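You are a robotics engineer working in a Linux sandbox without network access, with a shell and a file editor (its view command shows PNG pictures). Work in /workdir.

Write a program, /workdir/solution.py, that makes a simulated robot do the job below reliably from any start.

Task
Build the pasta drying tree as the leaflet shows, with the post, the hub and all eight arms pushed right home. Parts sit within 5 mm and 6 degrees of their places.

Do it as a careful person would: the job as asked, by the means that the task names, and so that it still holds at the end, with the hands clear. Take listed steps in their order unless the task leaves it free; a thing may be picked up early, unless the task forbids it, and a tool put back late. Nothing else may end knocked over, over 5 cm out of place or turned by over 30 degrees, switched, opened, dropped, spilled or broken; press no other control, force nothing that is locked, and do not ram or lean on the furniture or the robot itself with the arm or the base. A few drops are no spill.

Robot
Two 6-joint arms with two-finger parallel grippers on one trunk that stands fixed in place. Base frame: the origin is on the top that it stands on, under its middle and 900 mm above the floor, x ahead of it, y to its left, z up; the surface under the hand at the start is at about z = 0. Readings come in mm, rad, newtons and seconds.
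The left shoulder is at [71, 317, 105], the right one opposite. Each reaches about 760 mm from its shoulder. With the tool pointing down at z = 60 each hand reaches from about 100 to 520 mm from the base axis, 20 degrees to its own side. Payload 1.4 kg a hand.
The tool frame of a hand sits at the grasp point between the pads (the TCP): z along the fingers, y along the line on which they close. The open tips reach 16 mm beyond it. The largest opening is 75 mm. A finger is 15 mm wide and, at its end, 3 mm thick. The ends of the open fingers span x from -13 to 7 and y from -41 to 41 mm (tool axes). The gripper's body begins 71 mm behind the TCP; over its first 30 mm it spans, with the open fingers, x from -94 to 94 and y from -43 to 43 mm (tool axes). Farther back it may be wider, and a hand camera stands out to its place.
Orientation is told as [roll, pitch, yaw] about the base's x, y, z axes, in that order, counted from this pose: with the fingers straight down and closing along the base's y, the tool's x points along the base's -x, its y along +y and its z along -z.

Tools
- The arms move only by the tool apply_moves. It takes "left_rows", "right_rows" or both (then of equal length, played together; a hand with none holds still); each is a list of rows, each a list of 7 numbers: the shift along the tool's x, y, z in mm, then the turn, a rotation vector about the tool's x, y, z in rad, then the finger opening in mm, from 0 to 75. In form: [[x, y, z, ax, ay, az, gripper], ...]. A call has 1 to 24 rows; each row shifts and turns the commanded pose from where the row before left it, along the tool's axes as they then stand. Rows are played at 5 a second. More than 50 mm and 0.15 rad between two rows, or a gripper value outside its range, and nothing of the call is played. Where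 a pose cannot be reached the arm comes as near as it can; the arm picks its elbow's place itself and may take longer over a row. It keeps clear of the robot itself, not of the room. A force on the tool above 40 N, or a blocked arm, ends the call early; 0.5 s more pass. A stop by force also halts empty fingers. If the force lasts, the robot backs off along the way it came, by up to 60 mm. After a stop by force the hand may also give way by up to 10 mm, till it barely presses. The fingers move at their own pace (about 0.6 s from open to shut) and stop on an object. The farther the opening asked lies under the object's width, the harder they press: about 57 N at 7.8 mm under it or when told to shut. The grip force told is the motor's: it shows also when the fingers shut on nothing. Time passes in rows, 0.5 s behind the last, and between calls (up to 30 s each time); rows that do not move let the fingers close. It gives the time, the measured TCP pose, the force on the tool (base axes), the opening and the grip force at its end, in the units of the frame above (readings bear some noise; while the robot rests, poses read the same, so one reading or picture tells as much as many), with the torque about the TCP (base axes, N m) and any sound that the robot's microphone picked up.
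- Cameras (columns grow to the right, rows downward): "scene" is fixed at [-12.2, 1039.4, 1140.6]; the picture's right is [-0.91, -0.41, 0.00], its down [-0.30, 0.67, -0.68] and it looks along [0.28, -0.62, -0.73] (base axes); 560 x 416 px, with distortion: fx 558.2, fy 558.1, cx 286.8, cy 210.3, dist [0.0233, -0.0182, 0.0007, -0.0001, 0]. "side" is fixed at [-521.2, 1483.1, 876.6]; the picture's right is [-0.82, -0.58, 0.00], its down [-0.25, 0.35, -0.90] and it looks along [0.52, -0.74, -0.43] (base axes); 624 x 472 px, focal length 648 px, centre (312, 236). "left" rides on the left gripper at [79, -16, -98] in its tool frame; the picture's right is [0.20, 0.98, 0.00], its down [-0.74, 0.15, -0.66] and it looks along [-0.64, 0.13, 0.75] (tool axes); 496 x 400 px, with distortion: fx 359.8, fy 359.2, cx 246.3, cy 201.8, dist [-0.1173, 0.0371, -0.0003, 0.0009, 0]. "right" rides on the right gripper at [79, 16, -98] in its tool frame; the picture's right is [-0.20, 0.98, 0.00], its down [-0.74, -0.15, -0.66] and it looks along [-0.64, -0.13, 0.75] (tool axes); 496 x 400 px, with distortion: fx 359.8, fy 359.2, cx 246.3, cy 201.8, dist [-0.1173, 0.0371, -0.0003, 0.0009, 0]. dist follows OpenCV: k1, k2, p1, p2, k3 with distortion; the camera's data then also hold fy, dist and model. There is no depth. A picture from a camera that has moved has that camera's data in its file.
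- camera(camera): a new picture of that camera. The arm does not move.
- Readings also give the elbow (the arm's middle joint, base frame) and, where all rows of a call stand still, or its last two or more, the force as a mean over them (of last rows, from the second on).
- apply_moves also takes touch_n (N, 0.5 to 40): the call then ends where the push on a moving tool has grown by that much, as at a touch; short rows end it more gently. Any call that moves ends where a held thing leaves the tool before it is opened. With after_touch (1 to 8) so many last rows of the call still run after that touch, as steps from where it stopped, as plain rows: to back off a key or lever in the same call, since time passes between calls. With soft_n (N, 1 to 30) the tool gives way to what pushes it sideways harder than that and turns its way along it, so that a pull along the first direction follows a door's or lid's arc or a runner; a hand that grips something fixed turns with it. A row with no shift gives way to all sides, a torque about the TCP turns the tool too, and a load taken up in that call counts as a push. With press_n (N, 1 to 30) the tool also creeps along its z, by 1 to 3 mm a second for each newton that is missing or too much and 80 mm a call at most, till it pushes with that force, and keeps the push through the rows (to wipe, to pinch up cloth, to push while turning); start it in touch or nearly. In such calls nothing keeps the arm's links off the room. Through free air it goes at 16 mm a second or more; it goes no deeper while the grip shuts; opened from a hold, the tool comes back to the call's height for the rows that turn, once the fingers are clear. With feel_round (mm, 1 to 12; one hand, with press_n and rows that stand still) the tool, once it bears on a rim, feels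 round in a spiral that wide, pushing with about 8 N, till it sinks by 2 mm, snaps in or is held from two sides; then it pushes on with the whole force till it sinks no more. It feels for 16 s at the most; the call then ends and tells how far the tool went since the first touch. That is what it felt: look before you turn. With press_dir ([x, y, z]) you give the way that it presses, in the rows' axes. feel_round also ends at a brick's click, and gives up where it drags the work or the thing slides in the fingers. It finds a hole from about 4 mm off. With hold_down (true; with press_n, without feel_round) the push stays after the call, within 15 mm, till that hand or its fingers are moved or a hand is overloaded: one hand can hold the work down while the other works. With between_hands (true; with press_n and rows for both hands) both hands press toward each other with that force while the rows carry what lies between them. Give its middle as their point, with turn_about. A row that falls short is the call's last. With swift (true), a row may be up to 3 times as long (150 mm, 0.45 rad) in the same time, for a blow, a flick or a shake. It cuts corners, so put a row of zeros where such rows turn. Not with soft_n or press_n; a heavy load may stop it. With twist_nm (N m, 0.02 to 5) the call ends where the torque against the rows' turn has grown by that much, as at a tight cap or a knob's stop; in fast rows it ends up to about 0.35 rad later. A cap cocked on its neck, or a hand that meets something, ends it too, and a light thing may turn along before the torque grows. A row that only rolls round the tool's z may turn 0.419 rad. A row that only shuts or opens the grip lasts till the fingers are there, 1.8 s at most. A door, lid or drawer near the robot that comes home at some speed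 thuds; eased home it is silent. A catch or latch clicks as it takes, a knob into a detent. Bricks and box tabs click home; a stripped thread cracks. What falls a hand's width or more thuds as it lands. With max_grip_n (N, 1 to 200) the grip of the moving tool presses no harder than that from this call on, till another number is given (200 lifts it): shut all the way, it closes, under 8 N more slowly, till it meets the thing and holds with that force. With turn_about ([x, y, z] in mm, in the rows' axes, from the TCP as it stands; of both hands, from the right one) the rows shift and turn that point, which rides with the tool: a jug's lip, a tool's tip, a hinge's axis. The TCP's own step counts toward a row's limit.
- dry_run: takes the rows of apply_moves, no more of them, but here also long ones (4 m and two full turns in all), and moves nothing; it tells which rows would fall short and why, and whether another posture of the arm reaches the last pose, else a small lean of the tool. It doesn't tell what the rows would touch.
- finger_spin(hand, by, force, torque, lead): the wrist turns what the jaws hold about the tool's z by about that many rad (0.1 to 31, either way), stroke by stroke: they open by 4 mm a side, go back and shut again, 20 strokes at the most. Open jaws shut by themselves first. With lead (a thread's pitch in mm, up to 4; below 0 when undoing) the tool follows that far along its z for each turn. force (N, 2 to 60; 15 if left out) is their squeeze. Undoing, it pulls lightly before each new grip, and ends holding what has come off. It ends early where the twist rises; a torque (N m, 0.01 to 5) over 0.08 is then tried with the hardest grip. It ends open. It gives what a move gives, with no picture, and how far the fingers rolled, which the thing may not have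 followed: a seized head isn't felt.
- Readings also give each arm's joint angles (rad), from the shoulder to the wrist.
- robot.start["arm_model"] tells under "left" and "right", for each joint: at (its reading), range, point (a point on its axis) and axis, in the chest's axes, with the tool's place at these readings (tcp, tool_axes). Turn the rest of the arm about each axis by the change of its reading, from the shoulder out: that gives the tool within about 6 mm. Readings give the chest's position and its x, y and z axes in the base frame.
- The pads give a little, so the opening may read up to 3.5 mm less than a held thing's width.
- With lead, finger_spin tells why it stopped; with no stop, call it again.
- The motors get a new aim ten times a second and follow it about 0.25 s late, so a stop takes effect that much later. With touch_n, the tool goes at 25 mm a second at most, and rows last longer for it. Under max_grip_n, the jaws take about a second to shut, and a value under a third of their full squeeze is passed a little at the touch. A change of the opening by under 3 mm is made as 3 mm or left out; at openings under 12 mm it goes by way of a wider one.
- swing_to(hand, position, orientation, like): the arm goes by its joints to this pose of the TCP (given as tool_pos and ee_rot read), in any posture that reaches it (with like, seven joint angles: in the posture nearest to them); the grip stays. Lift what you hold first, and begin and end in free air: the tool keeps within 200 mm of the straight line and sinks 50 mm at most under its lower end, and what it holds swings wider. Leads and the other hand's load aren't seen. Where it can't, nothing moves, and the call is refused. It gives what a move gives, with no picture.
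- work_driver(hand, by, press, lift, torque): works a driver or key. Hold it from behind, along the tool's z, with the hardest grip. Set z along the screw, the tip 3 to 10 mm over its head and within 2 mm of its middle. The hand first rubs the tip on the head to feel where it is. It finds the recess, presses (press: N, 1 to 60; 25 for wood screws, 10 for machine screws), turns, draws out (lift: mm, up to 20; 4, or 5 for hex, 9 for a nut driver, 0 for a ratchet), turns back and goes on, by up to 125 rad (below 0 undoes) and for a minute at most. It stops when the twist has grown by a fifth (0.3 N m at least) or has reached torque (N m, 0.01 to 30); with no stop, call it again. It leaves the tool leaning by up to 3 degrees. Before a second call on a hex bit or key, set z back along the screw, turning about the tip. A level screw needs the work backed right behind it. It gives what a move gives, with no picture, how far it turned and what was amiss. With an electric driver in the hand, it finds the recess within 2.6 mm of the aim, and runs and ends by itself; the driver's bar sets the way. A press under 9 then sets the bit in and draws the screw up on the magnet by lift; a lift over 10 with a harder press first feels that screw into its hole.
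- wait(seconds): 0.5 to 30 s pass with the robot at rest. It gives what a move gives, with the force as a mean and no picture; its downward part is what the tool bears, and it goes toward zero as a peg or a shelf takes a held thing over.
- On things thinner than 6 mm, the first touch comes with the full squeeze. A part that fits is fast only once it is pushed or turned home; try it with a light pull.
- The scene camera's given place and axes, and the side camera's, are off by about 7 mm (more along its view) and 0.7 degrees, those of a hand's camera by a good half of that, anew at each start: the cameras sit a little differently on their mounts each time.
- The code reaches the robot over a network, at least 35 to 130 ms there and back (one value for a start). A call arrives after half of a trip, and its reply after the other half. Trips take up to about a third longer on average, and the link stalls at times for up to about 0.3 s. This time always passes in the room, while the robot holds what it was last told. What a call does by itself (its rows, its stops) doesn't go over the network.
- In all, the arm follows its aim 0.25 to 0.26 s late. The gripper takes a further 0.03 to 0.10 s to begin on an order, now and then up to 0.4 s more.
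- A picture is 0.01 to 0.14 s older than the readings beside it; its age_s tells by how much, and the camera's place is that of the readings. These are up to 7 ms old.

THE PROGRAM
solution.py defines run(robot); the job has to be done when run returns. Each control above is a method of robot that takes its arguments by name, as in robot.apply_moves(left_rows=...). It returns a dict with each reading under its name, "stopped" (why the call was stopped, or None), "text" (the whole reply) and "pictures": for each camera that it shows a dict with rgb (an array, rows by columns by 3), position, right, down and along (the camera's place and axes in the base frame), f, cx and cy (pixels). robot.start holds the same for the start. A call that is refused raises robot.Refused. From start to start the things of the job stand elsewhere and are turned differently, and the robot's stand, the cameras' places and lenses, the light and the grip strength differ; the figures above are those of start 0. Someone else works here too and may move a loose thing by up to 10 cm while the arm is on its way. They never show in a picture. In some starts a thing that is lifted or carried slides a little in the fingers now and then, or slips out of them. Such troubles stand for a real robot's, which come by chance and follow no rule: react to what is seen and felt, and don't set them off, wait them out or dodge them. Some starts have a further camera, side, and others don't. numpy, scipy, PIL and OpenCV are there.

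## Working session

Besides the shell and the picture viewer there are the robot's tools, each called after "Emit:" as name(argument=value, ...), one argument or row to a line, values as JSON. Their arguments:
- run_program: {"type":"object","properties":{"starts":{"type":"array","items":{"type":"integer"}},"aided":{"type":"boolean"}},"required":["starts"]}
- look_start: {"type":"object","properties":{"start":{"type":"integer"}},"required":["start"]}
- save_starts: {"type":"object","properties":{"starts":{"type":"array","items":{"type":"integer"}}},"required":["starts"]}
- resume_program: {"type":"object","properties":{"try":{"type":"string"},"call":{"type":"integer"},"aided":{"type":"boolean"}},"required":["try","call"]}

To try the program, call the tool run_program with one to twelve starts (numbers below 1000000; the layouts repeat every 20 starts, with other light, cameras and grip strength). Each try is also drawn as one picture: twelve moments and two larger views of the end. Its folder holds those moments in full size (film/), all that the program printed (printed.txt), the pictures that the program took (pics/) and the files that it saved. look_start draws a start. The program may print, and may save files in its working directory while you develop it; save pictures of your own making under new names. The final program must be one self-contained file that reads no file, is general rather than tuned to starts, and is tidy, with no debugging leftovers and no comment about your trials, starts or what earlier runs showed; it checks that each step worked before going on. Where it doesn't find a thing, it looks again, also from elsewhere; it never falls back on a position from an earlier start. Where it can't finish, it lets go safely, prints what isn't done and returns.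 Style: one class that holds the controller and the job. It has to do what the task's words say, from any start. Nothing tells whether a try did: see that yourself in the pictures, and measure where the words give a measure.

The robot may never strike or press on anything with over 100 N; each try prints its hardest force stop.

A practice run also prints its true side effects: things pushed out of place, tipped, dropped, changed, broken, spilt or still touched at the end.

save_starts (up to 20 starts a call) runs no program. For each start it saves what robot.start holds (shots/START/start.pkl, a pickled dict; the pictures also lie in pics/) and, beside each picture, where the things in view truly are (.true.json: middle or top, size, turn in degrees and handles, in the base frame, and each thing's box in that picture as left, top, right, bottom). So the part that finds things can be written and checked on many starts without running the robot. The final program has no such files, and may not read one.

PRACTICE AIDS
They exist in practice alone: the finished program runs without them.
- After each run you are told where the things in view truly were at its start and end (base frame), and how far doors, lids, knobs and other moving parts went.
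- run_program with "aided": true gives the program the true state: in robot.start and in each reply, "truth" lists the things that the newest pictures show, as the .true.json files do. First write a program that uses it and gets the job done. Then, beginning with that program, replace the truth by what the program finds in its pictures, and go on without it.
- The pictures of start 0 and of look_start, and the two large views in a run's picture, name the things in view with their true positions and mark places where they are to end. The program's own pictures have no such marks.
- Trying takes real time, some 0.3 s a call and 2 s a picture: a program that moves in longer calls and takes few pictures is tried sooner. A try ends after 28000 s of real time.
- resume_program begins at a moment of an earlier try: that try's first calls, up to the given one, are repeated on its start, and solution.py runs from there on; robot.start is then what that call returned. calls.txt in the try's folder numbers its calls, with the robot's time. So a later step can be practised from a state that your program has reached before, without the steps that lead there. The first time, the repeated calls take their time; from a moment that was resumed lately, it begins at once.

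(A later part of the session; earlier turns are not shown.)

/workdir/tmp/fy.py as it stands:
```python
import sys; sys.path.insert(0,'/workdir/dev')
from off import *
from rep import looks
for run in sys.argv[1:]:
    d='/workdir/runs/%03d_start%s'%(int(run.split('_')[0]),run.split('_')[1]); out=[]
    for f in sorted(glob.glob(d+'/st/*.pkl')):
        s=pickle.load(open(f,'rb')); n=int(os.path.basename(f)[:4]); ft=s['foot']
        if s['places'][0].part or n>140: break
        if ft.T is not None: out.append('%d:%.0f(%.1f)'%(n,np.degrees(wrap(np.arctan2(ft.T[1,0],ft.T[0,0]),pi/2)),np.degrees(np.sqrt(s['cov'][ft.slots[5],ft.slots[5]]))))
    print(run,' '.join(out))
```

```bash
cd /workdir; awk '/^job post/{p=1} /^job hub/{p=0} p' runs/049_start132/out.txt | cut -c1-200 | head -120; python tmp/fy.py 049_132 049_128; cat dev/rep.py; cat dev/dbg.py; ls runs/049_start132
```

```text
job post 1 [304.52 126.63  20.39] place 0 right [ 6.5  0.  15. ] [-0.92  0.   -0.38] direct 19.2
look 29 r foot:0.4 post:0.8 rod6:1.3 rod7:1.8   | 3 0.9s
look 31 r foot:1.3 post:1.2 rod6:1.1   | 3 0.9s
look 36 r foot:0.9 post:1.1 rod6:0.8 rod7:0.8   | 3 3.6s
   seat room 54.36862579309139
look 38 r post:0.4   | 0 3.0s
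look 41 l foot:4.8 post:4.2 hub:7.3   | 6 3.6s
   sight [ 0.5  -0.59 -0.63] 1 1.68 [-0.43 -3.54 92.31]
look 43 l foot:4.5 hub:8.4 rod6:7.0   | 14 2.4s
   sight [0.87 0.49 0.04] 1 1.65 [-0.54 -2.72 92.66]
look 45 l foot:0.5 hub:0.7 rod6:0.5 rod7:0.4   | 1 2.9s
   sight [ 0.84  0.52 -0.15] 1 1.65 [-0.53 -2.7  92.63]
look 48 l foot:0.8 post:3.1 hub:1.4   | 7 1.0s
   sight [ 0.7  -0.65 -0.29] 2 1.26 [ 0.12 -4.28 90.33]
look 50 l foot:1.3 post:4.9 hub:7.4 rod6:5.0 rod7:6.2   | 40-hub 1 2.0s
   sight [ 0.95  0.28 -0.16] 3 0.4 [-0.66 -3.75 90.47]
look 54 l foot:6.6 post:5.0 hub:10.1 rod6:4.1 rod7:4.3   | 51-hub 7 4.5s
look 55 r post:0.2   | 1 3.1s
   ready [-0.06 -0.39 23.44]
         [('post', [274.0, 272.0, 169.0], -179.0, 1), ('foot', [275.0, 270.0, 21.0], -90.0, 0)]
   lag [ 1.73  8.95 19.36] [ 3.8   8.63 19.72] True True
         [('post', [275.0, 274.0, 164.0], -179.0, 3), ('foot', [275.0, 270.0, 21.0], -90.0, 0)]
   lag [ 1.89 12.64 20.04] [ 4.63 12.13 20.29] True True
         [('post', [275.0, 276.0, 164.0], -179.0, 3), ('foot', [275.0, 270.0, 21.0], -90.0, 0)]
   seat room 50.987472817264134
look 71 r post:0.3   | 0 3.2s
look 74 l foot:3.4 post:1.9 hub:4.1   | 3 0.9s
   sight [ 0.35 -0.79 -0.51] 1 1.69 [-1.64 -1.2  93.18]
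look 76 l foot:1.5 post:0.5 hub:2.9 rod3:3.2 rod4:2.8   | 11 1.1s
   sight [ 0.83 -0.37 -0.42] 2 0.49 [-1.46 -0.76 93.06]
look 80 l foot:0.2 post:1.1 hub:0.1 rod3:0.3 rod4:0.3   | 4 3.3s
look 81 r post:0.2   | 0 3.2s
   ready [-0.06 -0.06 24.12]
         [('post', [273.0, 270.0, 169.0], -179.0, 0), ('foot', [275.0, 270.0, 21.0], -90.0, 0)]
   lag [ 4.11 12.93 20.09] [ 3.77 12.58 20.23] True True
         [('post', [275.0, 278.0, 164.0], -178.0, 3), ('foot', [275.0, 270.0, 21.0], -90.0, 0)]
   lag [ 4.5  13.91 19.87] [ 4.32 13.34 20.11] True True
         [('post', [274.0, 279.0, 164.0], -179.0, 3), ('foot', [275.0, 270.0, 21.0], -90.0, 0)]
   seat room 49.04589886284736
look 95 r post:0.3   | 0 2.7s
look 97 l foot:0.8 post:1.0 hub:1.3 rod4:1.4   | 4 0.9s
   sight [ 0.8  -0.5  -0.33] 1 1.21 [-2.96 -0.08 91.52]
look 99 l foot:1.3 post:0.6 hub:1.9   | 4 0.8s
   sight [ 0.22 -0.92 -0.33] 2 0.47 [-2.91 -0.15 91.33]
look 103 l foot:0.2 post:2.3 hub:0.1   | 14 2.7s
look 104 r post:0.3   | 1 2.9s
   ready [-0.16  0.63 23.55]
         [('post', [273.0, 271.0, 167.0], -179.0, 0), ('foot', [275.0, 270.0, 21.0], -90.0, 0)]
   lag [ 5.36  8.5  19.85] [ 4.82  8.53 19.85] True True
         [('post', [278.0, 275.0, 164.0], -179.0, 3), ('foot', [275.0, 270.0, 21.0], -90.0, 0)]
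   lag [ 6.23 10.83 20.01] [ 5.58 10.91 20.02] True True
         [('post', [278.0, 277.0, 164.0], -179.0, 4), ('foot', [275.0, 270.0, 21.0], -90.0, 0)]
Setback: the post does not go in.
== mark 115 job t 383.1
   seat room 51.99420419201311
look 119 r post:0.2   | 0 2.8s
look 121 l foot:2.5 post:2.0 hub:4.0 rod4:4.2   | 13 1.1s
   sight [ 0.79 -0.53 -0.3 ] 1 1.13 [-2.54  2.17 91.88]
look 123 l foot:1.4 post:1.3 hub:2.5 rod3:2.7 rod4:2.6   | 16 0.7s
   sight [ 0.72 -0.48 -0.49] 2 0.99 [-2.76  2.47 91.98]
look 125 l foot:4.5 post:2.9 hub:5.2 rod6:4.8   | 21 1.0s
   sight [ 0.89  0.45 -0.07] 3 0.62 [-2.68  2.41 91.77]
look 130 l foot:0.2 post:0.2 hub:0.4 rod6:0.2   | 2 2.4s
look 131 r post:0.1   | 0 2.7s
   ready [-0.05 -0.01 24.32]
         [('post', [273.0, 271.0, 169.0], -179.0, 0), ('foot', [275.0, 270.0, 21.0], -90.0, 0)]
   lag [ 4.78  9.42 20.52] [ 4.81  9.5  20.96] True True
         [('post', [278.0, 274.0, 164.0], -179.0, 3), ('foot', [275.0, 270.0, 21.0], -90.0, 0)]
   lag [ 6.62 12.45 20.17] [ 6.92 11.9  20.48] True True
         [('post', [278.0, 276.0, 164.0], -179.0, 3), ('foot', [275.0, 271.0, 21.0], -90.0, 0)]
   seat room 51.369692517319095
look 145 r post:0.3   | 0 2.9s
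look 147 l foot:0.8 post:1.1 hub:1.8 rod4:1.9   | 5 2.5s
   sight [ 0.79 -0.6  -0.16] 1 1.19 [-1.65 -2.3  87.57]
look 149 l foot:4.2 post:2.9 hub:5.0 rod6:4.2 rod7:4.2   | 20 0.8s
   sight [ 0.84  0.42 -0.33] 2 0.33 [-2.74 -1.38 87.9 ]
look 154 l foot:0.1 post:0.7 hub:0.2 rod6:0.2 rod7:0.2   | 5 3.2s
look 155 r post:0.1   | 0 2.7s
   ready [-0.51 -0.42 23.87]
         [('post', [273.0, 271.0, 170.0], -179.0, 0), ('foot', [275.0, 271.0, 21.0], -90.0, 0)]
   lag [ 1.52  2.17 17.68] [ 2.07  7.14 18.28] True True
         [('post', [277.0, 273.0, 162.0], -179.0, 1), ('foot', [276.0, 275.0, 21.0], -90.0, 0)]
   lag [ 1.23  1.11 10.16] [ 2.87  3.03 10.88] True True
         [('post', [277.0, 272.0, 154.0], 180.0, 0), ('foot', [277.0, 273.0, 21.0], -93.0, 0)]
   lag [ 0.31  0.83 -0.32] [2.   4.   0.59] True True
         [('post', [277.0, 271.0, 145.0], -180.0, 1), ('foot', [278.0, 273.0, 21.0], -91.0, 0)]
== mark 172 job t 572.3
look 173 l    | 1 0.6s
   TRUE new place drying tree foot [377.0, 185.0, 21.0] -99.0 0
look 176 r foot:9.7 post:9.6 hub:2.4 rod6:1.2 rod7:1.1   | 5 0.9s
look 178 l foot:2.5 post:1.4 hub:2.5   | 6 0.6s
   inspect 0 3 1.1 0.45 0
         [('post', [377.0, 185.0, 144.0], 171.0, 0), ('foot', [377.0, 185.0, 21.0], -99.0, 0)]
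== mark 178 job t 584.4
049_132 13:2(2.0) 15:2(1.5) 17:2(1.4) 19:2(1.4) 23:2(1.4) 25:2(1.4) 28:2(1.4) 30:2(1.2) 35:2(1.1) 37:2(1.0) 40:2(1.0) 42:2(1.0) 44:2(1.0) 47:2(1.0) 49:2(0.9) 53:2(0.9) 54:2(0.9) 70:2(2.2) 73:2(2.2) 75:1(1.7) 79:2(1.4) 80:2(1.3) 94:2(2.4) 96:2(2.4) 98:1(1.7) 102:1(1.4) 103:1(1.3) 115:1(2.4) 118:1(2.4) 120:1(2.4) 122:1(1.8) 124:1(1.5) 129:1(1.4) 130:1(1.3)
049_128 9:-22(2.6) 13:-22(1.9) 15:-23(1.5) 17:-22(1.4) 19:-23(1.4) 22:-23(1.4) 25:-23(1.4) 27:-22(1.4) 30:-22(1.3) 32:-22(1.2) 36:-22(1.2) 38:-22(1.2) 41:-22(1.2) 43:-22(1.2) 46:-22(1.1) 51:-22(1.1) 53:-22(1.0) 56:-22(1.0) 58:-22(1.0) 63:-22(1.0) 65:-22(0.9) 67:-22(0.9) 69:-22(0.9) 71:-22(0.9) 73:-22(0.9) 78:-22(0.8) 79:-22(0.8) 92:-22(2.2) 95:-22(2.2) 97:-21(1.8) 99:-20(1.5) 103:-20(1.4) 104:-20(1.3) 118:-20(2.4) 120:-20(2.4) 122:-19(1.9) 124:-19(1.7) 126:-19(1.5) 131:-18(1.4) 132:-19(1.3)
from off import *
def replay(run,n,show=False):
    b=load(run,n-1); s=pic(b,n); b.snap=lambda arm:s; log=[]
    f=b.fit
    def fit(shot,things,**k):
        r=f(shot,things,**k); log.append('%.0f'%shot.surprise+('-'+','.join(b.nm(p) for p in r[1]) if r[1] else '')); return r
    b.fit=fit; b.discover=lambda shot:None; b.forget=lambda part:None
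    P=[None if p.T is None else inv(b.eye(s.arm))@b.where(p) for p in b.parts]; ab=[p.absent for p in b.parts]
    t=time.process_time(); seen=TreeBuilder.look(b,s.arm); e=b.eye(s.arm)
    d=' '.join('%s:%.1f'%(b.nm(p),norm((inv(e)@b.where(p)-T)[:3,3])) for p,T in zip(b.parts,P) if p in seen)
    bad=[b.nm(p) for p,T,a in zip(b.parts,P,ab) if T is not None and (p.T is None or p.absent>a)]
    print(run,n,d,'ABSENT %s'%bad if bad else '','| fits',' '.join(log),'%.1fs'%(time.process_time()-t),flush=True)
    if show:
        im=overlay(b,s,1); cv2.putText(im,f'{run}:{n}',(3,14),0,.5,(255,255,0)); return im
def looks(run):
    d='/workdir/runs/%03d_start%s'%(int(run.split('_')[0]),run.split('_')[1])
    return [int(l.split()[1]) for l in open(d+'/out.txt') if l.startswith('look ')]
if __name__=='__main__':
    ims=[]
    for x in sys.argv[1:]:
        r,ns=x.split(':')
        if ns=='all':
            for n in looks(r): replay(r,n)
        else: ims+=[replay(r,int(n),True) for n in ns.split(',')]
    if ims:
        ims+=[ims[0]*0]*(-len(ims)%4); cv2.imwrite('/workdir/tmp/m.png',np.vstack([np.hstack(ims[k:k+4]) for k in range(0,len(ims),4)]))
"""Development harness: logs calls, draws overlays, saves checkpoints."""
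import sys, pickle, time, copy, os, traceback
import numpy as np, cv2
sys.path.insert(0,'/workdir/dev')
import main
from main import *
np.set_printoptions(suppress=True, precision=2, linewidth=200)
class Proxy:
    def __init__(s, robot):
        s._r=robot; s.log=[('start',{},robot.start)]; s.start=robot.start; s.Refused=robot.Refused; s.f=open('log.pkl','wb'); pickle.dump(s.log[0],s.f)
    def __getattr__(s, name):
        f=getattr(s._r,name)
        def call(**kw):
            r=f(**kw)
            if name=='dry_run':
                if 'every row' not in r['text']: print('   dry',r['text'][:200].replace('hand would fall short','')) 
                return r
            pickle.dump((name,kw,{**r,'pictures':{c:{**p,'rgb':None} for c,p in (r.get('pictures') or {}).items()}}),s.f); s.f.flush(); s.log.append((name,kw,{k:v for k,v in r.items() if k not in('pictures','text')}))
            extra={k:v for k,v in r.items() if not k.startswith(('left_','right_','chest')) and 'joints allow' not in k and k not in ('stopped','text','pictures','truth','time_s','taken','stops so far')}
            if r.get('stopped') or extra: print('   !',len(s.log)-1,r.get('stopped'),extra)
            return r
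        return call
def overlay(b, shot, sc=2):
    im=cv2.resize(shot.image[:,:,::-1].clip(0,255).astype(np.uint8),None,fx=sc,fy=sc,interpolation=cv2.INTER_CUBIC)
    for e in b.edges(shot,b.known()+[shot.arm]):
        b.locate_edge(shot,e,3); hit=e.found&(abs(e.offset)<0.8+e.noise)
        for p,h in zip((e.pixels+.5)*sc-.5,hit): cv2.circle(im,tuple(np.round(p).astype(int)),1,(255,0,0) if h else (0,0,255),-1)
    return im
import copyreg
def _mk(): return Rec()
copyreg.pickle(Rec,lambda r:(_mk,(),r.__dict__))
def upgrade(d):
    from types import SimpleNamespace as SN
    m={id(x):Rec(**x.__dict__) for x in d['arms']+d['parts']}
    f=lambda v:[f(x) for x in v] if isinstance(v,list) else m.get(id(v),v)
    for r in m.values(): r.__dict__.update({k:f(v) for k,v in r.__dict__.items()})
    return {k:f(v) for k,v in d.items()}
def state(b):
    return {k:v for k,v in b.__dict__.items() if k not in('robot','reply','last')}
class Dev(TreeBuilder):
    def __init__(s, robot, ckpt=None):
        os.makedirs('ov',exist_ok=True); os.makedirs('st',exist_ok=True)
        p=Proxy(robot); s.base_call=0
        if ckpt:
            s.__dict__.update(pickle.load(open(ckpt,"rb"))); s.robot=p; s.base_call=int(os.path.basename(ckpt)[:4]); s.reply=robot.start
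            for a in s.arms: a.__dict__.setdefault('parking',radians([85*np.sign(a.links[0][1,3]),-120,105,75,0,0]))
        else: super().__init__(p)
    @property
    def n(s): return len(s.robot.log)-1+s.base_call
    def mark(s,tag=''):
        pickle.dump(state(s),open('st/%04d%s.pkl'%(s.n,tag),'wb'))
        if tag: print('== mark',s.n,tag,'t',s.reply.get('time_s'))
    def shot(s,arm,pic):
        s.last=TreeBuilder.shot(s,arm,pic); return s.last
    def nm(s,p): return p.kind+str(s.parts.index(p)) if p.kind=='rod' else p.kind
    def look(s,arm,*a,**k):
        s.mark(); t=time.process_time(); s.fits=[]
        before=s.eye(arm); P=[None if p.T is None else inv(before)@s.where(p) for p in s.parts]
        snap=s.snapshot(); ab=[p.absent for p in s.parts]
        seen=super().look(arm,*a,**k); e=s.eye(arm)
        d=[(s.nm(p),'new' if T is None else round(float(norm((inv(e)@s.where(p)-T)[:3,3])),1)) for p,T in zip(s.parts,P) if p in seen]
        lost=[s.nm(p) for p,T in zip(s.parts,P) if T is not None and p.T is None]
        ab=[s.nm(p) for p,a in zip(s.parts,ab) if p.absent>a]
        print('look',s.n,arm.name[0],' '.join('%s:%s'%x for x in d),'LOST %s'%lost if lost else '','ABSENT %s'%ab if ab else '','| '+' '.join(s.fits),'%.1fs'%(time.process_time()-t))
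        cv2.imwrite('ov/%04d.jpg'%s.n,overlay(s,s.last,1.5),[1,85]); s.spy()
        return seen
    def fit(s,shot,things,**k):
        r=super().fit(shot,things,**k)
        if not k: s.__dict__.setdefault('fits',[]).append('%.0f'%shot.surprise+('-'+','.join(s.nm(p) for p in r[1] if p.kind!='hand') if r[1] else ''))
        return r
    def spy(s):
        """tells when a loose part has truly moved"""
        r=s.robot.log[-1][2]; old=s.__dict__.setdefault('spied',[])
        for x in r.get('truth') or []:
            if x['name'].startswith('drying') and 'leaflet' not in x['name'] and x['centre'][2]<60 and not (s.job and s.job.arm.held and x['name'].endswith({'rod':'arm'}.get(s.job.part.kind,s.job.part.kind)) and norm(s.where(s.job.part)[:3,3]-x['centre'])<30):
                if not any(n==x['name'] and norm(np.subtract(c,x['centre']))<8 for n,c in old):
                    old.append((x['name'],x['centre']))
                    if len(old)>11: print('   TRUE new place',x['name'],x['centre'],x.get('yaw'),x.get('tilt'))
    def tell(s,*w):
        if w[0]=='trouble':
            if not isinstance(w[1],RuntimeError): traceback.print_exc(file=sys.stdout)
            return
        print(*w)
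        if w[0].strip() in ('inspect','lag','ready') and s.truth(): print('        ',s.truth(s.job.place if s.job else s.places[w[1]]))
        if w[0].strip() in ('aside','nudged','straighten'): s.sides()
    def sides(s):
        t=[r['truth'] for n,k,r in s.robot.log[-12:] if n=='camera' and r.get('truth') and any(x['name'].endswith('hub') for x in r['truth'])]
        if not t: return
        t=t[-1]; hub=[x for x in t if x['name'].endswith('hub')][0]; h=np.array(hub['centre']); y=hub['yaw']; H=s.where(s.hub); out=[]
        for pl in s.places[2:]:
            c=h+(H@pl.seats[0,0])[:3,3]-H[:3,3]-30*Z
            x=[x for x in t if x['name']=='drying arm' and norm(x['centre']-c)<25]
            if not x: out.append('   ?'); continue
            d=np.array(x[0]['centre'])-h; a=np.degrees(np.arctan2(d[1],d[0])); out.append('%+.1f'%-(np.radians((a-y+22.5)%45-22.5)*np.hypot(*d[:2])))
        print('      TRUE',' '.join(out),'hub',h,y)
    def truth(s,place=None):
        for n,k,r in s.robot.log[::-1]:
            if n=='camera': return trod(s,r,(s.where(s.hub)@place.seats[0,0])[:3,3] if place and place.kind=='rod' else None) if r.get('truth') else None
    def advance(s):
        s.mark('job'); super().advance()
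    def dump(s):
        for p in s.known():
            T=s.where(p); G=s.motion(p); C=inv(screw(T))@G; sd=np.sqrt(np.diag(C@s.cov@C.T))*[1,1,1,57.3,57.3,57.3]
            print('  ',s.nm(p),T[:3,3],'z',T[:3,2],'x',T[:3,0],'sd',sd)
        for a in s.arms:
            print('  ',a.name,np.degrees(a.errors[:30]).reshape(5,6).round(2).tolist(),a.errors[30:]*np.r_[1,1,1,57.3,57.3,57.3,1,1,1,57.3,57.3,57.3,1])
    def save(s): pass
def guard(f):
    def run(robot):
        box=[]; out=sys.stdout; sys.stdout=open('out.txt','w',buffering=1); t=time.time()
        try: f(robot,box)
        except Exception: traceback.print_exc(file=sys.stdout)
        finally:
            if box: box[0].save()
            sys.stdout.close(); sys.stdout=out
            L=open('out.txt').read().splitlines()
            print('\n'.join([l[:150] for l in L if l.startswith(('Set','Not','Trace')) or 'Error' in l][:14]+['real %.0f s, cpu %.0f s'%(time.time()-t,time.process_time())]))
    return run
def tru(b,names=('post','hub','foot')):
    r=b.robot.log[-1][2]; out=[]
    t=r.get('truth') or []
    if isinstance(t,dict): t=t.get('things',t)
    for x in t:
        if any(x['name'].endswith(n) for n in names): out.append((x['name'].split()[-1],x['centre'],x.get('yaw'),x.get('tilt')))
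    return out
def resume(robot,box,run,tag):
    import glob
    b=Dev(robot,sorted(glob.glob('/workdir/runs/%s/st/*%s.pkl'%(run if '_' in str(run) else '%03d_*'%run,tag)))[-1]); box.append(b); return b
DEG=np.array([1,1,1,57.3,57.3,57.3])
def trod(b,r=None,near=None):
    """true rods near the hub: radial distance of the middle, height over the hub's middle, azimuth, tilt"""
    t=(r or b.robot.log[-1][2]).get('truth') or []
    hub=[x for x in t if x['name'].endswith('hub')]
    if not hub or hub[0]['centre'][2]<200: return [(x['name'].split()[-1],x['centre'],x['yaw'],x['tilt']) for x in t if x['name'][-4:] in ('post','foot')]
    h=np.array(hub[0]['centre']); out=[]
    for x in t:
        if x['name']=='drying arm' and x['centre'][2]>200 and (near is None or norm(near-x['centre'])<55):
            d=np.array(x['centre'])-h
            out.append('r%.1f dz%.0f az%.0f tilt%s'%(np.hypot(*d[:2]),d[2],np.degrees(np.arctan2(d[1],d[0])),x['tilt']))
    return 'hub %s yaw %s tilt %s | '%(h,hub[0]['yaw'],hub[0]['tilt'])+' | '.join(out)
calls.txt
film
film.png
log.pkl
out.txt
ov
pics
printed.txt
solution.py
st
```

```bash
cd /workdir; cat src/3_move.py; sed -n 50,75p runs/049_start132/calls.txt | cut -c1-160
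```

```text
    # ---------------------------------------------------------------- planning

    @staticmethod
    def hand_balls(arm, width):
        side = -1 if arm.name == 'left' else 1
        balls = [beads([-44, 0, -180], [-44, 0, -110], 31), [[86, 17 * side, -106, 17]],
                 beads([-10, 3 * side, -118], [70, 15 * side, -108], 8)]
        balls += [beads([-78, y, -86], [-8, y, -86], 19) for y in (-27, 0, 27)]
        carriage = max(13, 31 - width / 2)  # a shut finger's carriage stands out on the far side
        finger = np.vstack([[[0, 1.5, 11, 5.5], [1, 2.5, 2, 6], [-11, 2, 2, 5.5], [-1, 4, -10, 8],
                             [-20, 3, -10, 7], [-4, 7, -24, 11], [-29, 5, -24, 10]],
                            beads([-46, 9, -43], [-6, 11, -43], 13),
                            beads([-72, carriage, -63], [-6, carriage, -60], 15)])
        return np.vstack(balls + [(finger + [0, width / 2, 0, 0]) * [1, s, 1, 1] for s in (-1, 1)])

    def balls(self, arm, q, width=None):
        """Spheres round the base, upper arm, forearm, wrist and hand. The hand is as it is now,
        with what it holds, or else empty and open by this width."""
        frames = self.frames(arm, q)
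        hand = self.hand_balls(arm, arm.width if width is None else width)
        if arm.held and width is None:
            hand = np.vstack([hand, carry_balls(arm.held.T, KIT[arm.held.kind].balls)])
        return [carry_balls(T, balls) for T, balls in zip(frames[:4] + frames[6:], arm.balls + [hand])]

    @staticmethod
    def between(balls, others):
        """Smallest gap between two sets of spheres."""
        a, b = balls[..., :3], others[..., :3]
        squares = (a * a).sum(-1)[..., None] + (b * b).sum(-1)[..., None, :] - 2 * a @ b.swapaxes(-1, -2)
        return (np.sqrt(squares.clip(0)) - balls[..., 3:] - others[..., None, :, 3]).min((-1, -2))

    def part_gap(self, balls, ignore=()):
        """Smallest gap between spheres and the parts that no hand holds."""
        gap = np.full(balls.shape[:-2], 99.0)
        for part in self.known():
            if part not in ignore and part.parent not in self.arms:
                x, y, z = np.moveaxis(carry(inv(self.where(part)), balls[..., :3]), -1, 0)
                for radius, z0, z1 in KIT[part.kind].hull:
                    out, over = np.hypot(x, y) - radius, np.maximum(z0 - z, z - z1)
                    apart = np.hypot(out.clip(0), over.clip(0)) + np.maximum(out, over).clip(None, 0)
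                    gap = np.minimum(gap, (apart - balls[..., 3]).min(-1))
        return gap

    def room_gap(self, balls):
        """Smallest gap to the board, the robot's mast and mounting plates, the leaflet that leans
        back at the far side of the bench area and the clutter round that area."""
        x, y, z, radius = np.moveaxis(balls, -1, 0)
        (_, y0), (x1, y1) = self.bench
        sides = np.maximum.reduce([np.minimum(y - y0, y1 - y), z - 200, 180 - x])
        slope = np.minimum.reduce([0.85 * (x1 - x) + 0.52 * z, y - y0 - 150, y1 - 150 - y])
        front = np.maximum.reduce([x1 - x, z - 280, slope])
        mast = np.hypot((x - 20).clip(0), y) - 50
        x2, y2, _ = self.left.links[0][:3, 3]
        plates = np.maximum(abs(x - x2) - 40, 0.7 * (abs(abs(y) - y2) + z) - 105)
        board = np.where(radius < 7.5, z + 10, z) - BOARD
        return (np.minimum.reduce([sides, front, mast, plates, board]) - radius).min(-1)

    def clearance(self, arm, q, ignore=(), width=None, alone=False, extra=()):
        """Smallest gap between the arm at q and anything else, extra spheres included."""
        base, upper, *outer = self.balls(arm, q, width=width)
        moving = np.concatenate(outer, -2)
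        whole = np.concatenate([upper + [0, 0, 0, 8], moving], -2)  # the elbow's place is least sure
        gaps = [self.room_gap(moving), self.part_gap(whole, ignore),
                self.between(np.concatenate(outer[1:], -2), np.concatenate([base, upper], -2)) - 12]
        if len(extra):
            gaps.append(self.between(whole, extra))
        if not alone:
            other = self.other(arm)
            gaps.append(self.between(moving, np.vstack(self.balls(other, other.q))) - 10)
        return np.minimum.reduce(gaps)

    def other(self, arm):
        return self.left if arm is self.right else self.right

    def margin(self, arm, tools, **options):
        """For rows of tool poses: the least slack or clearance."""
        q = self.aim(arm, tools.reshape(-1, *tools.shape[-3:]))
        room = self.slack(arm, q).min(-1)
        near = np.flatnonzero(room > 0)
        for k in np.array_split(near, 1 + len(near) * q.shape[1] // 150) if len(near) else ():
            room[k] = np.minimum(room[k], self.clearance(arm, q[k], **options).min(-1))
        return room.reshape(tools.shape[:-3])

    def elbow_room(self, arm, tools):
        """Room between a hand, at these tool poses and drawn back from them, and the other arm when parked."""
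        other, hand = self.other(arm), self.hand_balls(arm, 46)
        elbow = np.vstack(self.balls(other, other.parking, 75)[1:3])
        return self.between(carry_balls(tools, np.vstack([hand, hand - [0, 0, 35, 0]])), elbow) - 15

    def route(self, arm, goal):
        """Waypoints of a clear way to these joint angles, or None. It grows a random tree from
        either end, and asks for less room the longer it takes."""
        def clearance(q):
            return np.minimum.reduce([self.clearance(arm, q)]
                                     + [norm((q - bar) * LEVERS, axis=1) / 2 - 20 for bar in arm.barred])

        ends = np.array([arm.goal, goal])
        room, slack, wanted = clearance(ends), min(self.slack(arm, ends).min(), 6), 22

        def clear(a, b):
            q = np.linspace(a, b, int(norm((b - a) * LEVERS) / 14) + 2)
            away = norm((q[:, None] - ends) * LEVERS, axis=-1)
            return (self.slack(arm, q).min() > slack - 1e-6
                    and (clearance(q) > np.minimum((room - 2 + away / 12).min(1), wanted)).all())

        trees = [[[end]] for end in ends]
        path = list(ends) if clear(*ends) else None
        for k in range(0 if path else 1500):
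            wanted = max(22 - k / 40, 13)
            target = ends[0] + self.rng.random() * (goal - ends[0])
            target += self.rng.normal(size=6) * self.rng.uniform(0.1, 0.3 + k / 500)
            target = target.clip(arm.limits[0] + 0.07, arm.limits[1] - 0.07)
            grown, facing = (min(tree, key=lambda branch: norm((branch[-1] - target) * LEVERS))
                             for tree in (trees[k % 2], trees[1 - k % 2]))
            way = target - grown[-1]
            node = grown[-1] + way * min(1, self.rng.uniform(30, 220) / norm(way * LEVERS))
            if clear(grown[-1], node):
                trees[k % 2].append(grown + [node])
                if clear(node, facing[-1]):
                    path = (grown + [node] + facing[::-1])[::-1 if k % 2 else 1]
                    break
        if path is None:
            return None
        short = [0]
        while short[-1] < len(path) - 1:
            short.append(next(k for k in range(len(path) - 1, short[-1], -1)
                              if k == short[-1] + 1 or clear(path[short[-1]], path[k])))
        return np.array([path[k] for k in short[1:]])

    def viewpoints(self, arm, points, distance, dislike, extra):
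        """Joint angles from which the camera sees these points, best first: along a line of sight
        that the function dislike rates low."""
        point = np.mean(points, 0)
        heading = np.arctan2(*(point - arm.links[0][:3, 3])[1::-1])
        yaw, pitch, roll, column, row, far = self.rng.uniform(
            [-2.4, -0.6, -2.2, -0.3, -0.4, 0.8], [2.4, 2.0, 2.2, 0.3, 0.05, 1.6], (30000, 6)).T
        eyes = spin(Z, heading + yaw) @ spin(Y, -pitch) @ DOWN @ spin(Z, roll) @ self.mount(arm)
        rays = np.einsum('nij,nj->ni', eyes[:, :3, :3], unit(np.c_[column, row, np.ones(len(row))]))
        eyes[:, :3, 3] = point - distance * far[:, None] * rays
        q = self.aim(arm, eyes @ inv(self.mount(arm)))
        easy = (self.slack(arm, q) > 9) & (abs(q[:, 4]) < radians(67))
        q, eyes, rays, far = (a[easy] for a in (q, eyes, rays, far))
        seen = carry(inv(eyes), points).reshape(-1, 3)
        hidden = (abs(seen[:, :2]) > seen[:, 2:] * [0.66, 0.52]).any(1)
        for solid in self.finger_solids(arm.width):
            hidden |= self.beyond(self.hull(carry(inv(self.mount(arm)), solid)), seen) < 0.03
        hidden = hidden.reshape(len(q), len(points))
        cost = dislike(rays) + abs(far - 1) + norm((q - arm.q) * LEVERS, axis=1) / 3000
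        order, other = np.argsort(cost + 2 * hidden.mean(1)), self.other(arm)
        screens = np.vstack(self.balls(other, other.q, other.width))
        clear = []
        for k in range(0, len(order), 100):
            batch = order[k:k + 100]
            clear += list(batch[self.clearance(arm, q[batch], extra=extra) > 22])
            if len(clear) > 40:
                break
        for k in clear:
            hidden[k] |= self.screened(eyes[k, :3, 3], points, screens)
        return q[sorted(clear, key=lambda k: cost[k] + 2 * hidden[k].mean())]

    # ---------------------------------------------------------------- moving

    def play(self, arm, path):
        """Sends joint commands as rows. Where the robot would meet itself, it notes that instead."""
        for k in range(0, len(path), 24):
            tools = self.chain(arm, np.vstack([arm.sent, path[k:k + 24]]))[6]
            steps = untwist(inv(tools[:-1]) @ tools[1:])
            rows = {arm.name + '_rows': np.c_[steps, np.full(len(steps), arm.grip)].tolist()}
            short = abs(steps).max() > 1e-6 and re.search(r'short: row (\d+)', self.robot.dry_run(**rows)['text'])
            if short:
                arm.goal = arm.sent - arm.trim
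                arm.barred.append(path[k + int(short[1]) - 1])
                raise RuntimeError(f'the {arm.name} arm cannot go that way')
            reply = self.robot.apply_moves(**rows)
            arm.sent = path[k:k + 24][-1]
            self.note(reply)
            if reply['stopped'] or any('out of reach' in key for key in reply):
                arm.sent, arm.goal, arm.trim = arm.q, arm.q, np.zeros(6)
                raise RuntimeError(f"the move was stopped: {reply['stopped'] or 'out of reach'}")

    def follow(self, arm, waypoints, pace, rest=1):
        """Moves through joint waypoints at about pace mm a row."""
        arm.goal = waypoints[-1]
        nodes = np.vstack([arm.sent, np.clip(waypoints + arm.trim, *arm.limits + [[0.004], [-0.004]])])
        fine = np.vstack([nodes[:1]] + [np.linspace(a, b, 21)[1:] for a, b in zip(nodes, nodes[1:])])
        tools = self.chain(arm, fine)[6]
        steps = untwist(inv(tools[:-1]) @ tools[1:])
        length = np.cumsum(np.maximum(norm(steps[:, :3], axis=1), 230 * norm(steps[:, 3:], axis=1)) + 1e-6)
        count = int(length[-1] / pace) + 1
        at = np.r_[np.arange(1, count + 1) / count, np.ones(rest)] * length[-1]
        self.play(arm, np.array([np.interp(at, np.r_[0, length], column) for column in fine.T]).T)

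    def travel(self, arm, goal):
        """Tries ways to these joint angles till the robot accepts one, and tells whether it did."""
        arm.barred = []
        for tries in range(6):
            barred = any(norm((goal - bar) * LEVERS) < 20 for bar in arm.barred)
            waypoints = None if barred or self.slack(arm, goal) < 0 else self.route(arm, goal)
            if waypoints is None:
                break
            arm.trim = np.zeros(6)
            try:
                self.follow(arm, waypoints, 28, rest=2)
                return True
            except RuntimeError:
                if len(arm.barred) == tries:
                    raise
        return False

    def go(self, arm, *goals):
        """Goes to the first of these joint angles to which there is a clear way."""
        if not any(self.travel(arm, goal) for goal in goals):
            raise RuntimeError(f'there is no clear way for the {arm.name} arm')
        if arm.held:
            self.shake(arm.held, 1.5)

    def straight(self, arm, T):
        """Joint waypoints of the straight line to the tool pose T."""
        start = self.frames(arm, arm.goal)[6]
        q = self.aim(arm, start @ twist(np.linspace(0, 1, 9)[1:, None] * untwist(inv(start) @ T)))
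        if self.slack(arm, q).min() < 0:
            raise RuntimeError(f'the {arm.name} arm is at a joint limit')
        return q

    def slide(self, arm, T, pace=12.0):
        self.follow(arm, self.straight(arm, T), pace)

    def servo(self, arm, T, gain=0.6):
        """A short, slow move. Friction leaves the joints off their goals, so a share of the last
        miss is added to the commands."""
        arm.trim = arm.trim + gain * (arm.goal - arm.q)
        self.slide(arm, T, 4)

    def fingers(self, arm, opening):
        arm.grip = float(opening)
        self.play(arm, np.tile(arm.sent, (4, 1)))

    def view(self, arm, points, distance, dislike, extra=()):
        """Looks at some points from a good place. Gives the parts that the picture confirms."""
        if arm.grip < 70:
            self.fingers(arm, 75)
        goals = self.viewpoints(arm, np.asarray(points, float), distance, dislike, extra)
        if not len(goals):
            return []
        self.go(arm, *goals[:9:3])
        return self.look(arm)

    def park(self, arm):
        if norm(arm.goal - arm.parking) > 0.01:
            self.go(arm, arm.parking)
50 91.9 s camera
51 93.1 s dry_run
52 94.5 s apply_moves
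53 94.6 s dry_run
54 95.9 s apply_moves
55 97.5 s apply_moves
56 97.6 s dry_run
57 99.6 s apply_moves
58 99.7 s camera
59 103.6 s dry_run
60 108.5 s apply_moves
61 108.6 s camera
62 112.3 s dry_run
63 117.7 s apply_moves
64 118.6 s apply_moves
65 118.7 s camera
66 128.8 s dry_run
67 134.0 s apply_moves
68 134.1 s camera
69 137.4 s dry_run
70 138.8 s apply_moves
71 138.9 s camera
72 159.3 s dry_run
73 165.0 s apply_moves
74 165.1 s dry_run
75 169.9 s apply_moves
```

```bash
cd /workdir; grep -c "" /dev/null; for d in runs/0{3,4}*_start*; do [ -f $d/out.txt ] && awk -v d=$d '/^job post/{p=1} /^job hub/{p=0} p&&/ready/{r++} p&&/ lag /{if(!f[r]++) s=s" "$0} END{if(r) print d, r, s}' $d/out.txt; done | sed 's/True//g; s/ lag //g; s/  */ /g' | cut -c1-230
```

```text
0
runs/032_start23 2 [ 1.69 5.77 19.66] [ 2.59 5.64 19.34] [0.57 0.35 9.61] [ 3.17 4.13 10.31] 
runs/032_start26 1 [ 0.35 -0.22 10.62] [ 0.35 -3.1 10.35] 
runs/032_start27 1 [0.41 0.1 9.96] [1.08 0.8 9.85] 
runs/032_start31 1 [ 2.09 2. 16.44] [ 2.24 3.91 17.16] 
runs/032_start32 1 [-0.17 1.9 19.4 ] [ 1.14 9.98 18.87] 
runs/032_start33 1 [-0.3 0.16 7.01] [-1.3 0.41 7.03] 
runs/032_start34 1 [ 2.5 2.62 16.57] [ 2.49 8.34 18.29] 
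runs/032_start45 1 [-0.51 -0.29 11.02] [-0.64 -2.09 10.61] 
runs/035_start21 1 [-0.02 -0.71 11.21] [ 0.11 -2.07 10.46] 
runs/035_start24 1 [-0.47 -0.16 9.34] [-0.25 -0.19 9.43] 
runs/035_start28 3 [ 3.31 11.65 19.77] [ 3.82 9.91 20.23] [ 2.84 7.5 18.24] [ 1.9 6.54 18.35] [ 1.73 0.42 11.94] [ 0.73 5.11 12.48] 
runs/035_start36 1 [ 0.37 0.77 17.55] [ 1.52 6.79 16.81] 
runs/035_start38 1 [ 0.84 0.41 13.8 ] [ 3.92 1.24 14.68] 
runs/035_start49 2 [ 2.59 10.75 21.18] [ 3.11 10.52 21.31] [ 0.53 0.27 10.65] [ 0.56 0.2 11.04] 
runs/035_start50 1 [-1.32 -0.02 9.82] [-0.69 -0.82 10.07] 
runs/035_start52 1 [ 0.15 -1.29 5.97] [0.8 0.32 5.98] 
runs/037_start68 3 [ 2.6 10.46 18.76] [ 2.67 9.54 19.25] [ 2.07 8.62 17.53] [ 2.91 8.67 18.4 ] [ 0.17 1.61 16.65] [ 0.18 4.23 16.45] 
runs/040_start100 1 [ 1.33 2.18 18.19] [ 1.09 8.79 18.97] 
runs/040_start101 1 [-0.11 2.55 16.44] [ 0.44 4.77 16.37] 
runs/040_start102 1 [ 0.08 4.13 20.32] [ 1.79 7.86 19.4 ] 
runs/040_start103 1 [-1.47 1.32 12.71] [ 1.09 3.59 12.94] 
runs/040_start104 1 [0.12 1.54 8.65] [1.78 2.08 9.05] 
runs/040_start106 1 [ 2.06 1.8 18.16] [ 1.4 4.2 18.44] 
runs/040_start122 1 [-1.51 -0.81 9.95] [-0.52 0.28 9.78] 
runs/040_start62 1 [ 3.66 2.08 18.49] [ 1.39 7.95 18.58] 
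runs/041_start102 1 [-0.83 2.3 9.6 ] [0.08 1.04 9.33] 
runs/041_start103 1 [ 1.88 2.4 18.19] [ 1.78 5.79 18.29] 
runs/041_start105 1 [14.58 -0.02 24.07] [ 9.39 -2.63 22.67] False 
runs/041_start107 1 [ 0.56 0.41 13.5 ] [ 2.65 -1.45 13.97] 
runs/041_start110 1 [ 0.14 1.07 13.94] [ 0.85 -2.81 12.52] 
runs/041_start111 1 [ 0.33 1.39 16.33] [ 1.39 4.7 15.83] 
runs/041_start113 2 [ 3.2 9.56 19.77] [ 2.28 9.38 19.86] [ 1.3 0.78 15.81] [ 1.7 6.47 16.79] 
runs/041_start114 1 [-0.57 -0.42 9.8 ] [-0.38 0.63 9.8 ] 
runs/041_start115 1 [-0.05 -0.47 12.55] [ 2.57 5.9 11.83] 
runs/041_start116 1 [ 0.9 0.63 17.7 ] [ 1.9 7.2 18.01] 
runs/042_start102 1 [0.46 0.04 9.81] [ 0.01 0.61 10.7 ] 
runs/042_start103 1 [-0.31 1.69 19.54] [ 0.66 5.88 17.4 ] 
runs/042_start105 1 [ 1.38 2.15 17.45] [ 0.21 4.52 17.06] 
runs/042_start107 1 [ 1.1 3.52 18.34] [ 2.37 6.07 18.21] 
runs/042_start110 1 [ 0.39 -1.29 12.93] [ 0.37 -5.5 11.64] 
runs/042_start111 1 [-0.02 -1.09 11.09] [ 0.6 0.23 10.86] 
runs/042_start113 1 [ 4.89 3.33 18.81] [ 2.13 8.97 18.97] 
runs/042_start114 1 [ 0.22 4.02 17.48] [ 0.12 5.13 17.57] 
runs/044_start101 1 [ 0.16 -0.48 13.61] [ 0.5 -4.98 12.74] 
runs/044_start106 1 [ 1.29 -1. 13.41] [ 0.29 -4.68 13.36] 
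runs/044_start108 1 [0.3 0.04 8.95] [1.14 3.46 9.16] 
runs/044_start111 1 [ 1.31 2.06 17.44] [ 1.68 4.94 16.97] 
runs/045_start103 1 [ 0.44 2.01 17.51] [ 1.17 5.76 17.39] 
runs/045_start110 1 [ 0.05 -0.37 12.92] [ 0.5 -2.05 11.76] 
runs/045_start115 1 [ 2.29 0.41 16.67] [ 2.34 8.13 16.68] 
runs/045_start116 1 [ 0.17 0.92 16.9 ] [ 1.93 8.75 18.85] 
runs/045_start117 1 [-0.46 2.04 10.66] [ 1.4 1.52 10.66] 
runs/045_start118 1 [-0.27 0.23 11.73] [ 0.8 -0.84 11.3 ] 
runs/047_start119 1 [-0.05 0.21 11.2 ] [ 2.14 -0.83 11.21] 
runs/047_start120 1 [ 1.22 1.35 15.54] [ 1.26 7.94 16.7 ] 
runs/047_start121 1 [-0.11 1.59 10.94] [ 0.34 -1.22 10.45] 
runs/047_start122 1 [ 1.38 -1.17 10.06] [ 0.64 -0.33 9.7 ] 
runs/049_start128 8 [-0.36 12.1 19.15] [-0.96 10.9 19.37] [ 2.03 9.07 18.77] [ 0.42 8.66 19.51] [ 0.65 0.76 18.56] [-0.03 8.41 18.52] [ 0.39 1.18 18.66] [ 0.25 7.55 18.7 ] [ 2.9 9.03 18.56] [ 1.59 9.02 18.69] [ 1.85 7.99 18.62] [ 
runs/049_start129 1 [-1.07 0.08 9.59] [0.17 3.47 9.79] 
runs/049_start132 5 [ 1.73 8.95 19.36] [ 3.8 8.63 19.72] [ 4.11 12.93 20.09] [ 3.77 12.58 20.23] [ 5.36 8.5 19.85] [ 4.82 8.53 19.85] [ 4.78 9.42 20.52] [ 4.81 9.5 20.96] [ 1.52 2.17 17.68] [ 2.07 7.14 18.28] 
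runs/049_start134 1 [-0.37 -0.16 5.06] [0.36 2.01 7.14] 
runs/049_start136 1 [0.73 0.05 8.67] [-0.22 2.22 8.99] 
runs/049_start138 1 [-0.3 -0.26 10.48] [ 0.41 -0.54 10.61] 
```

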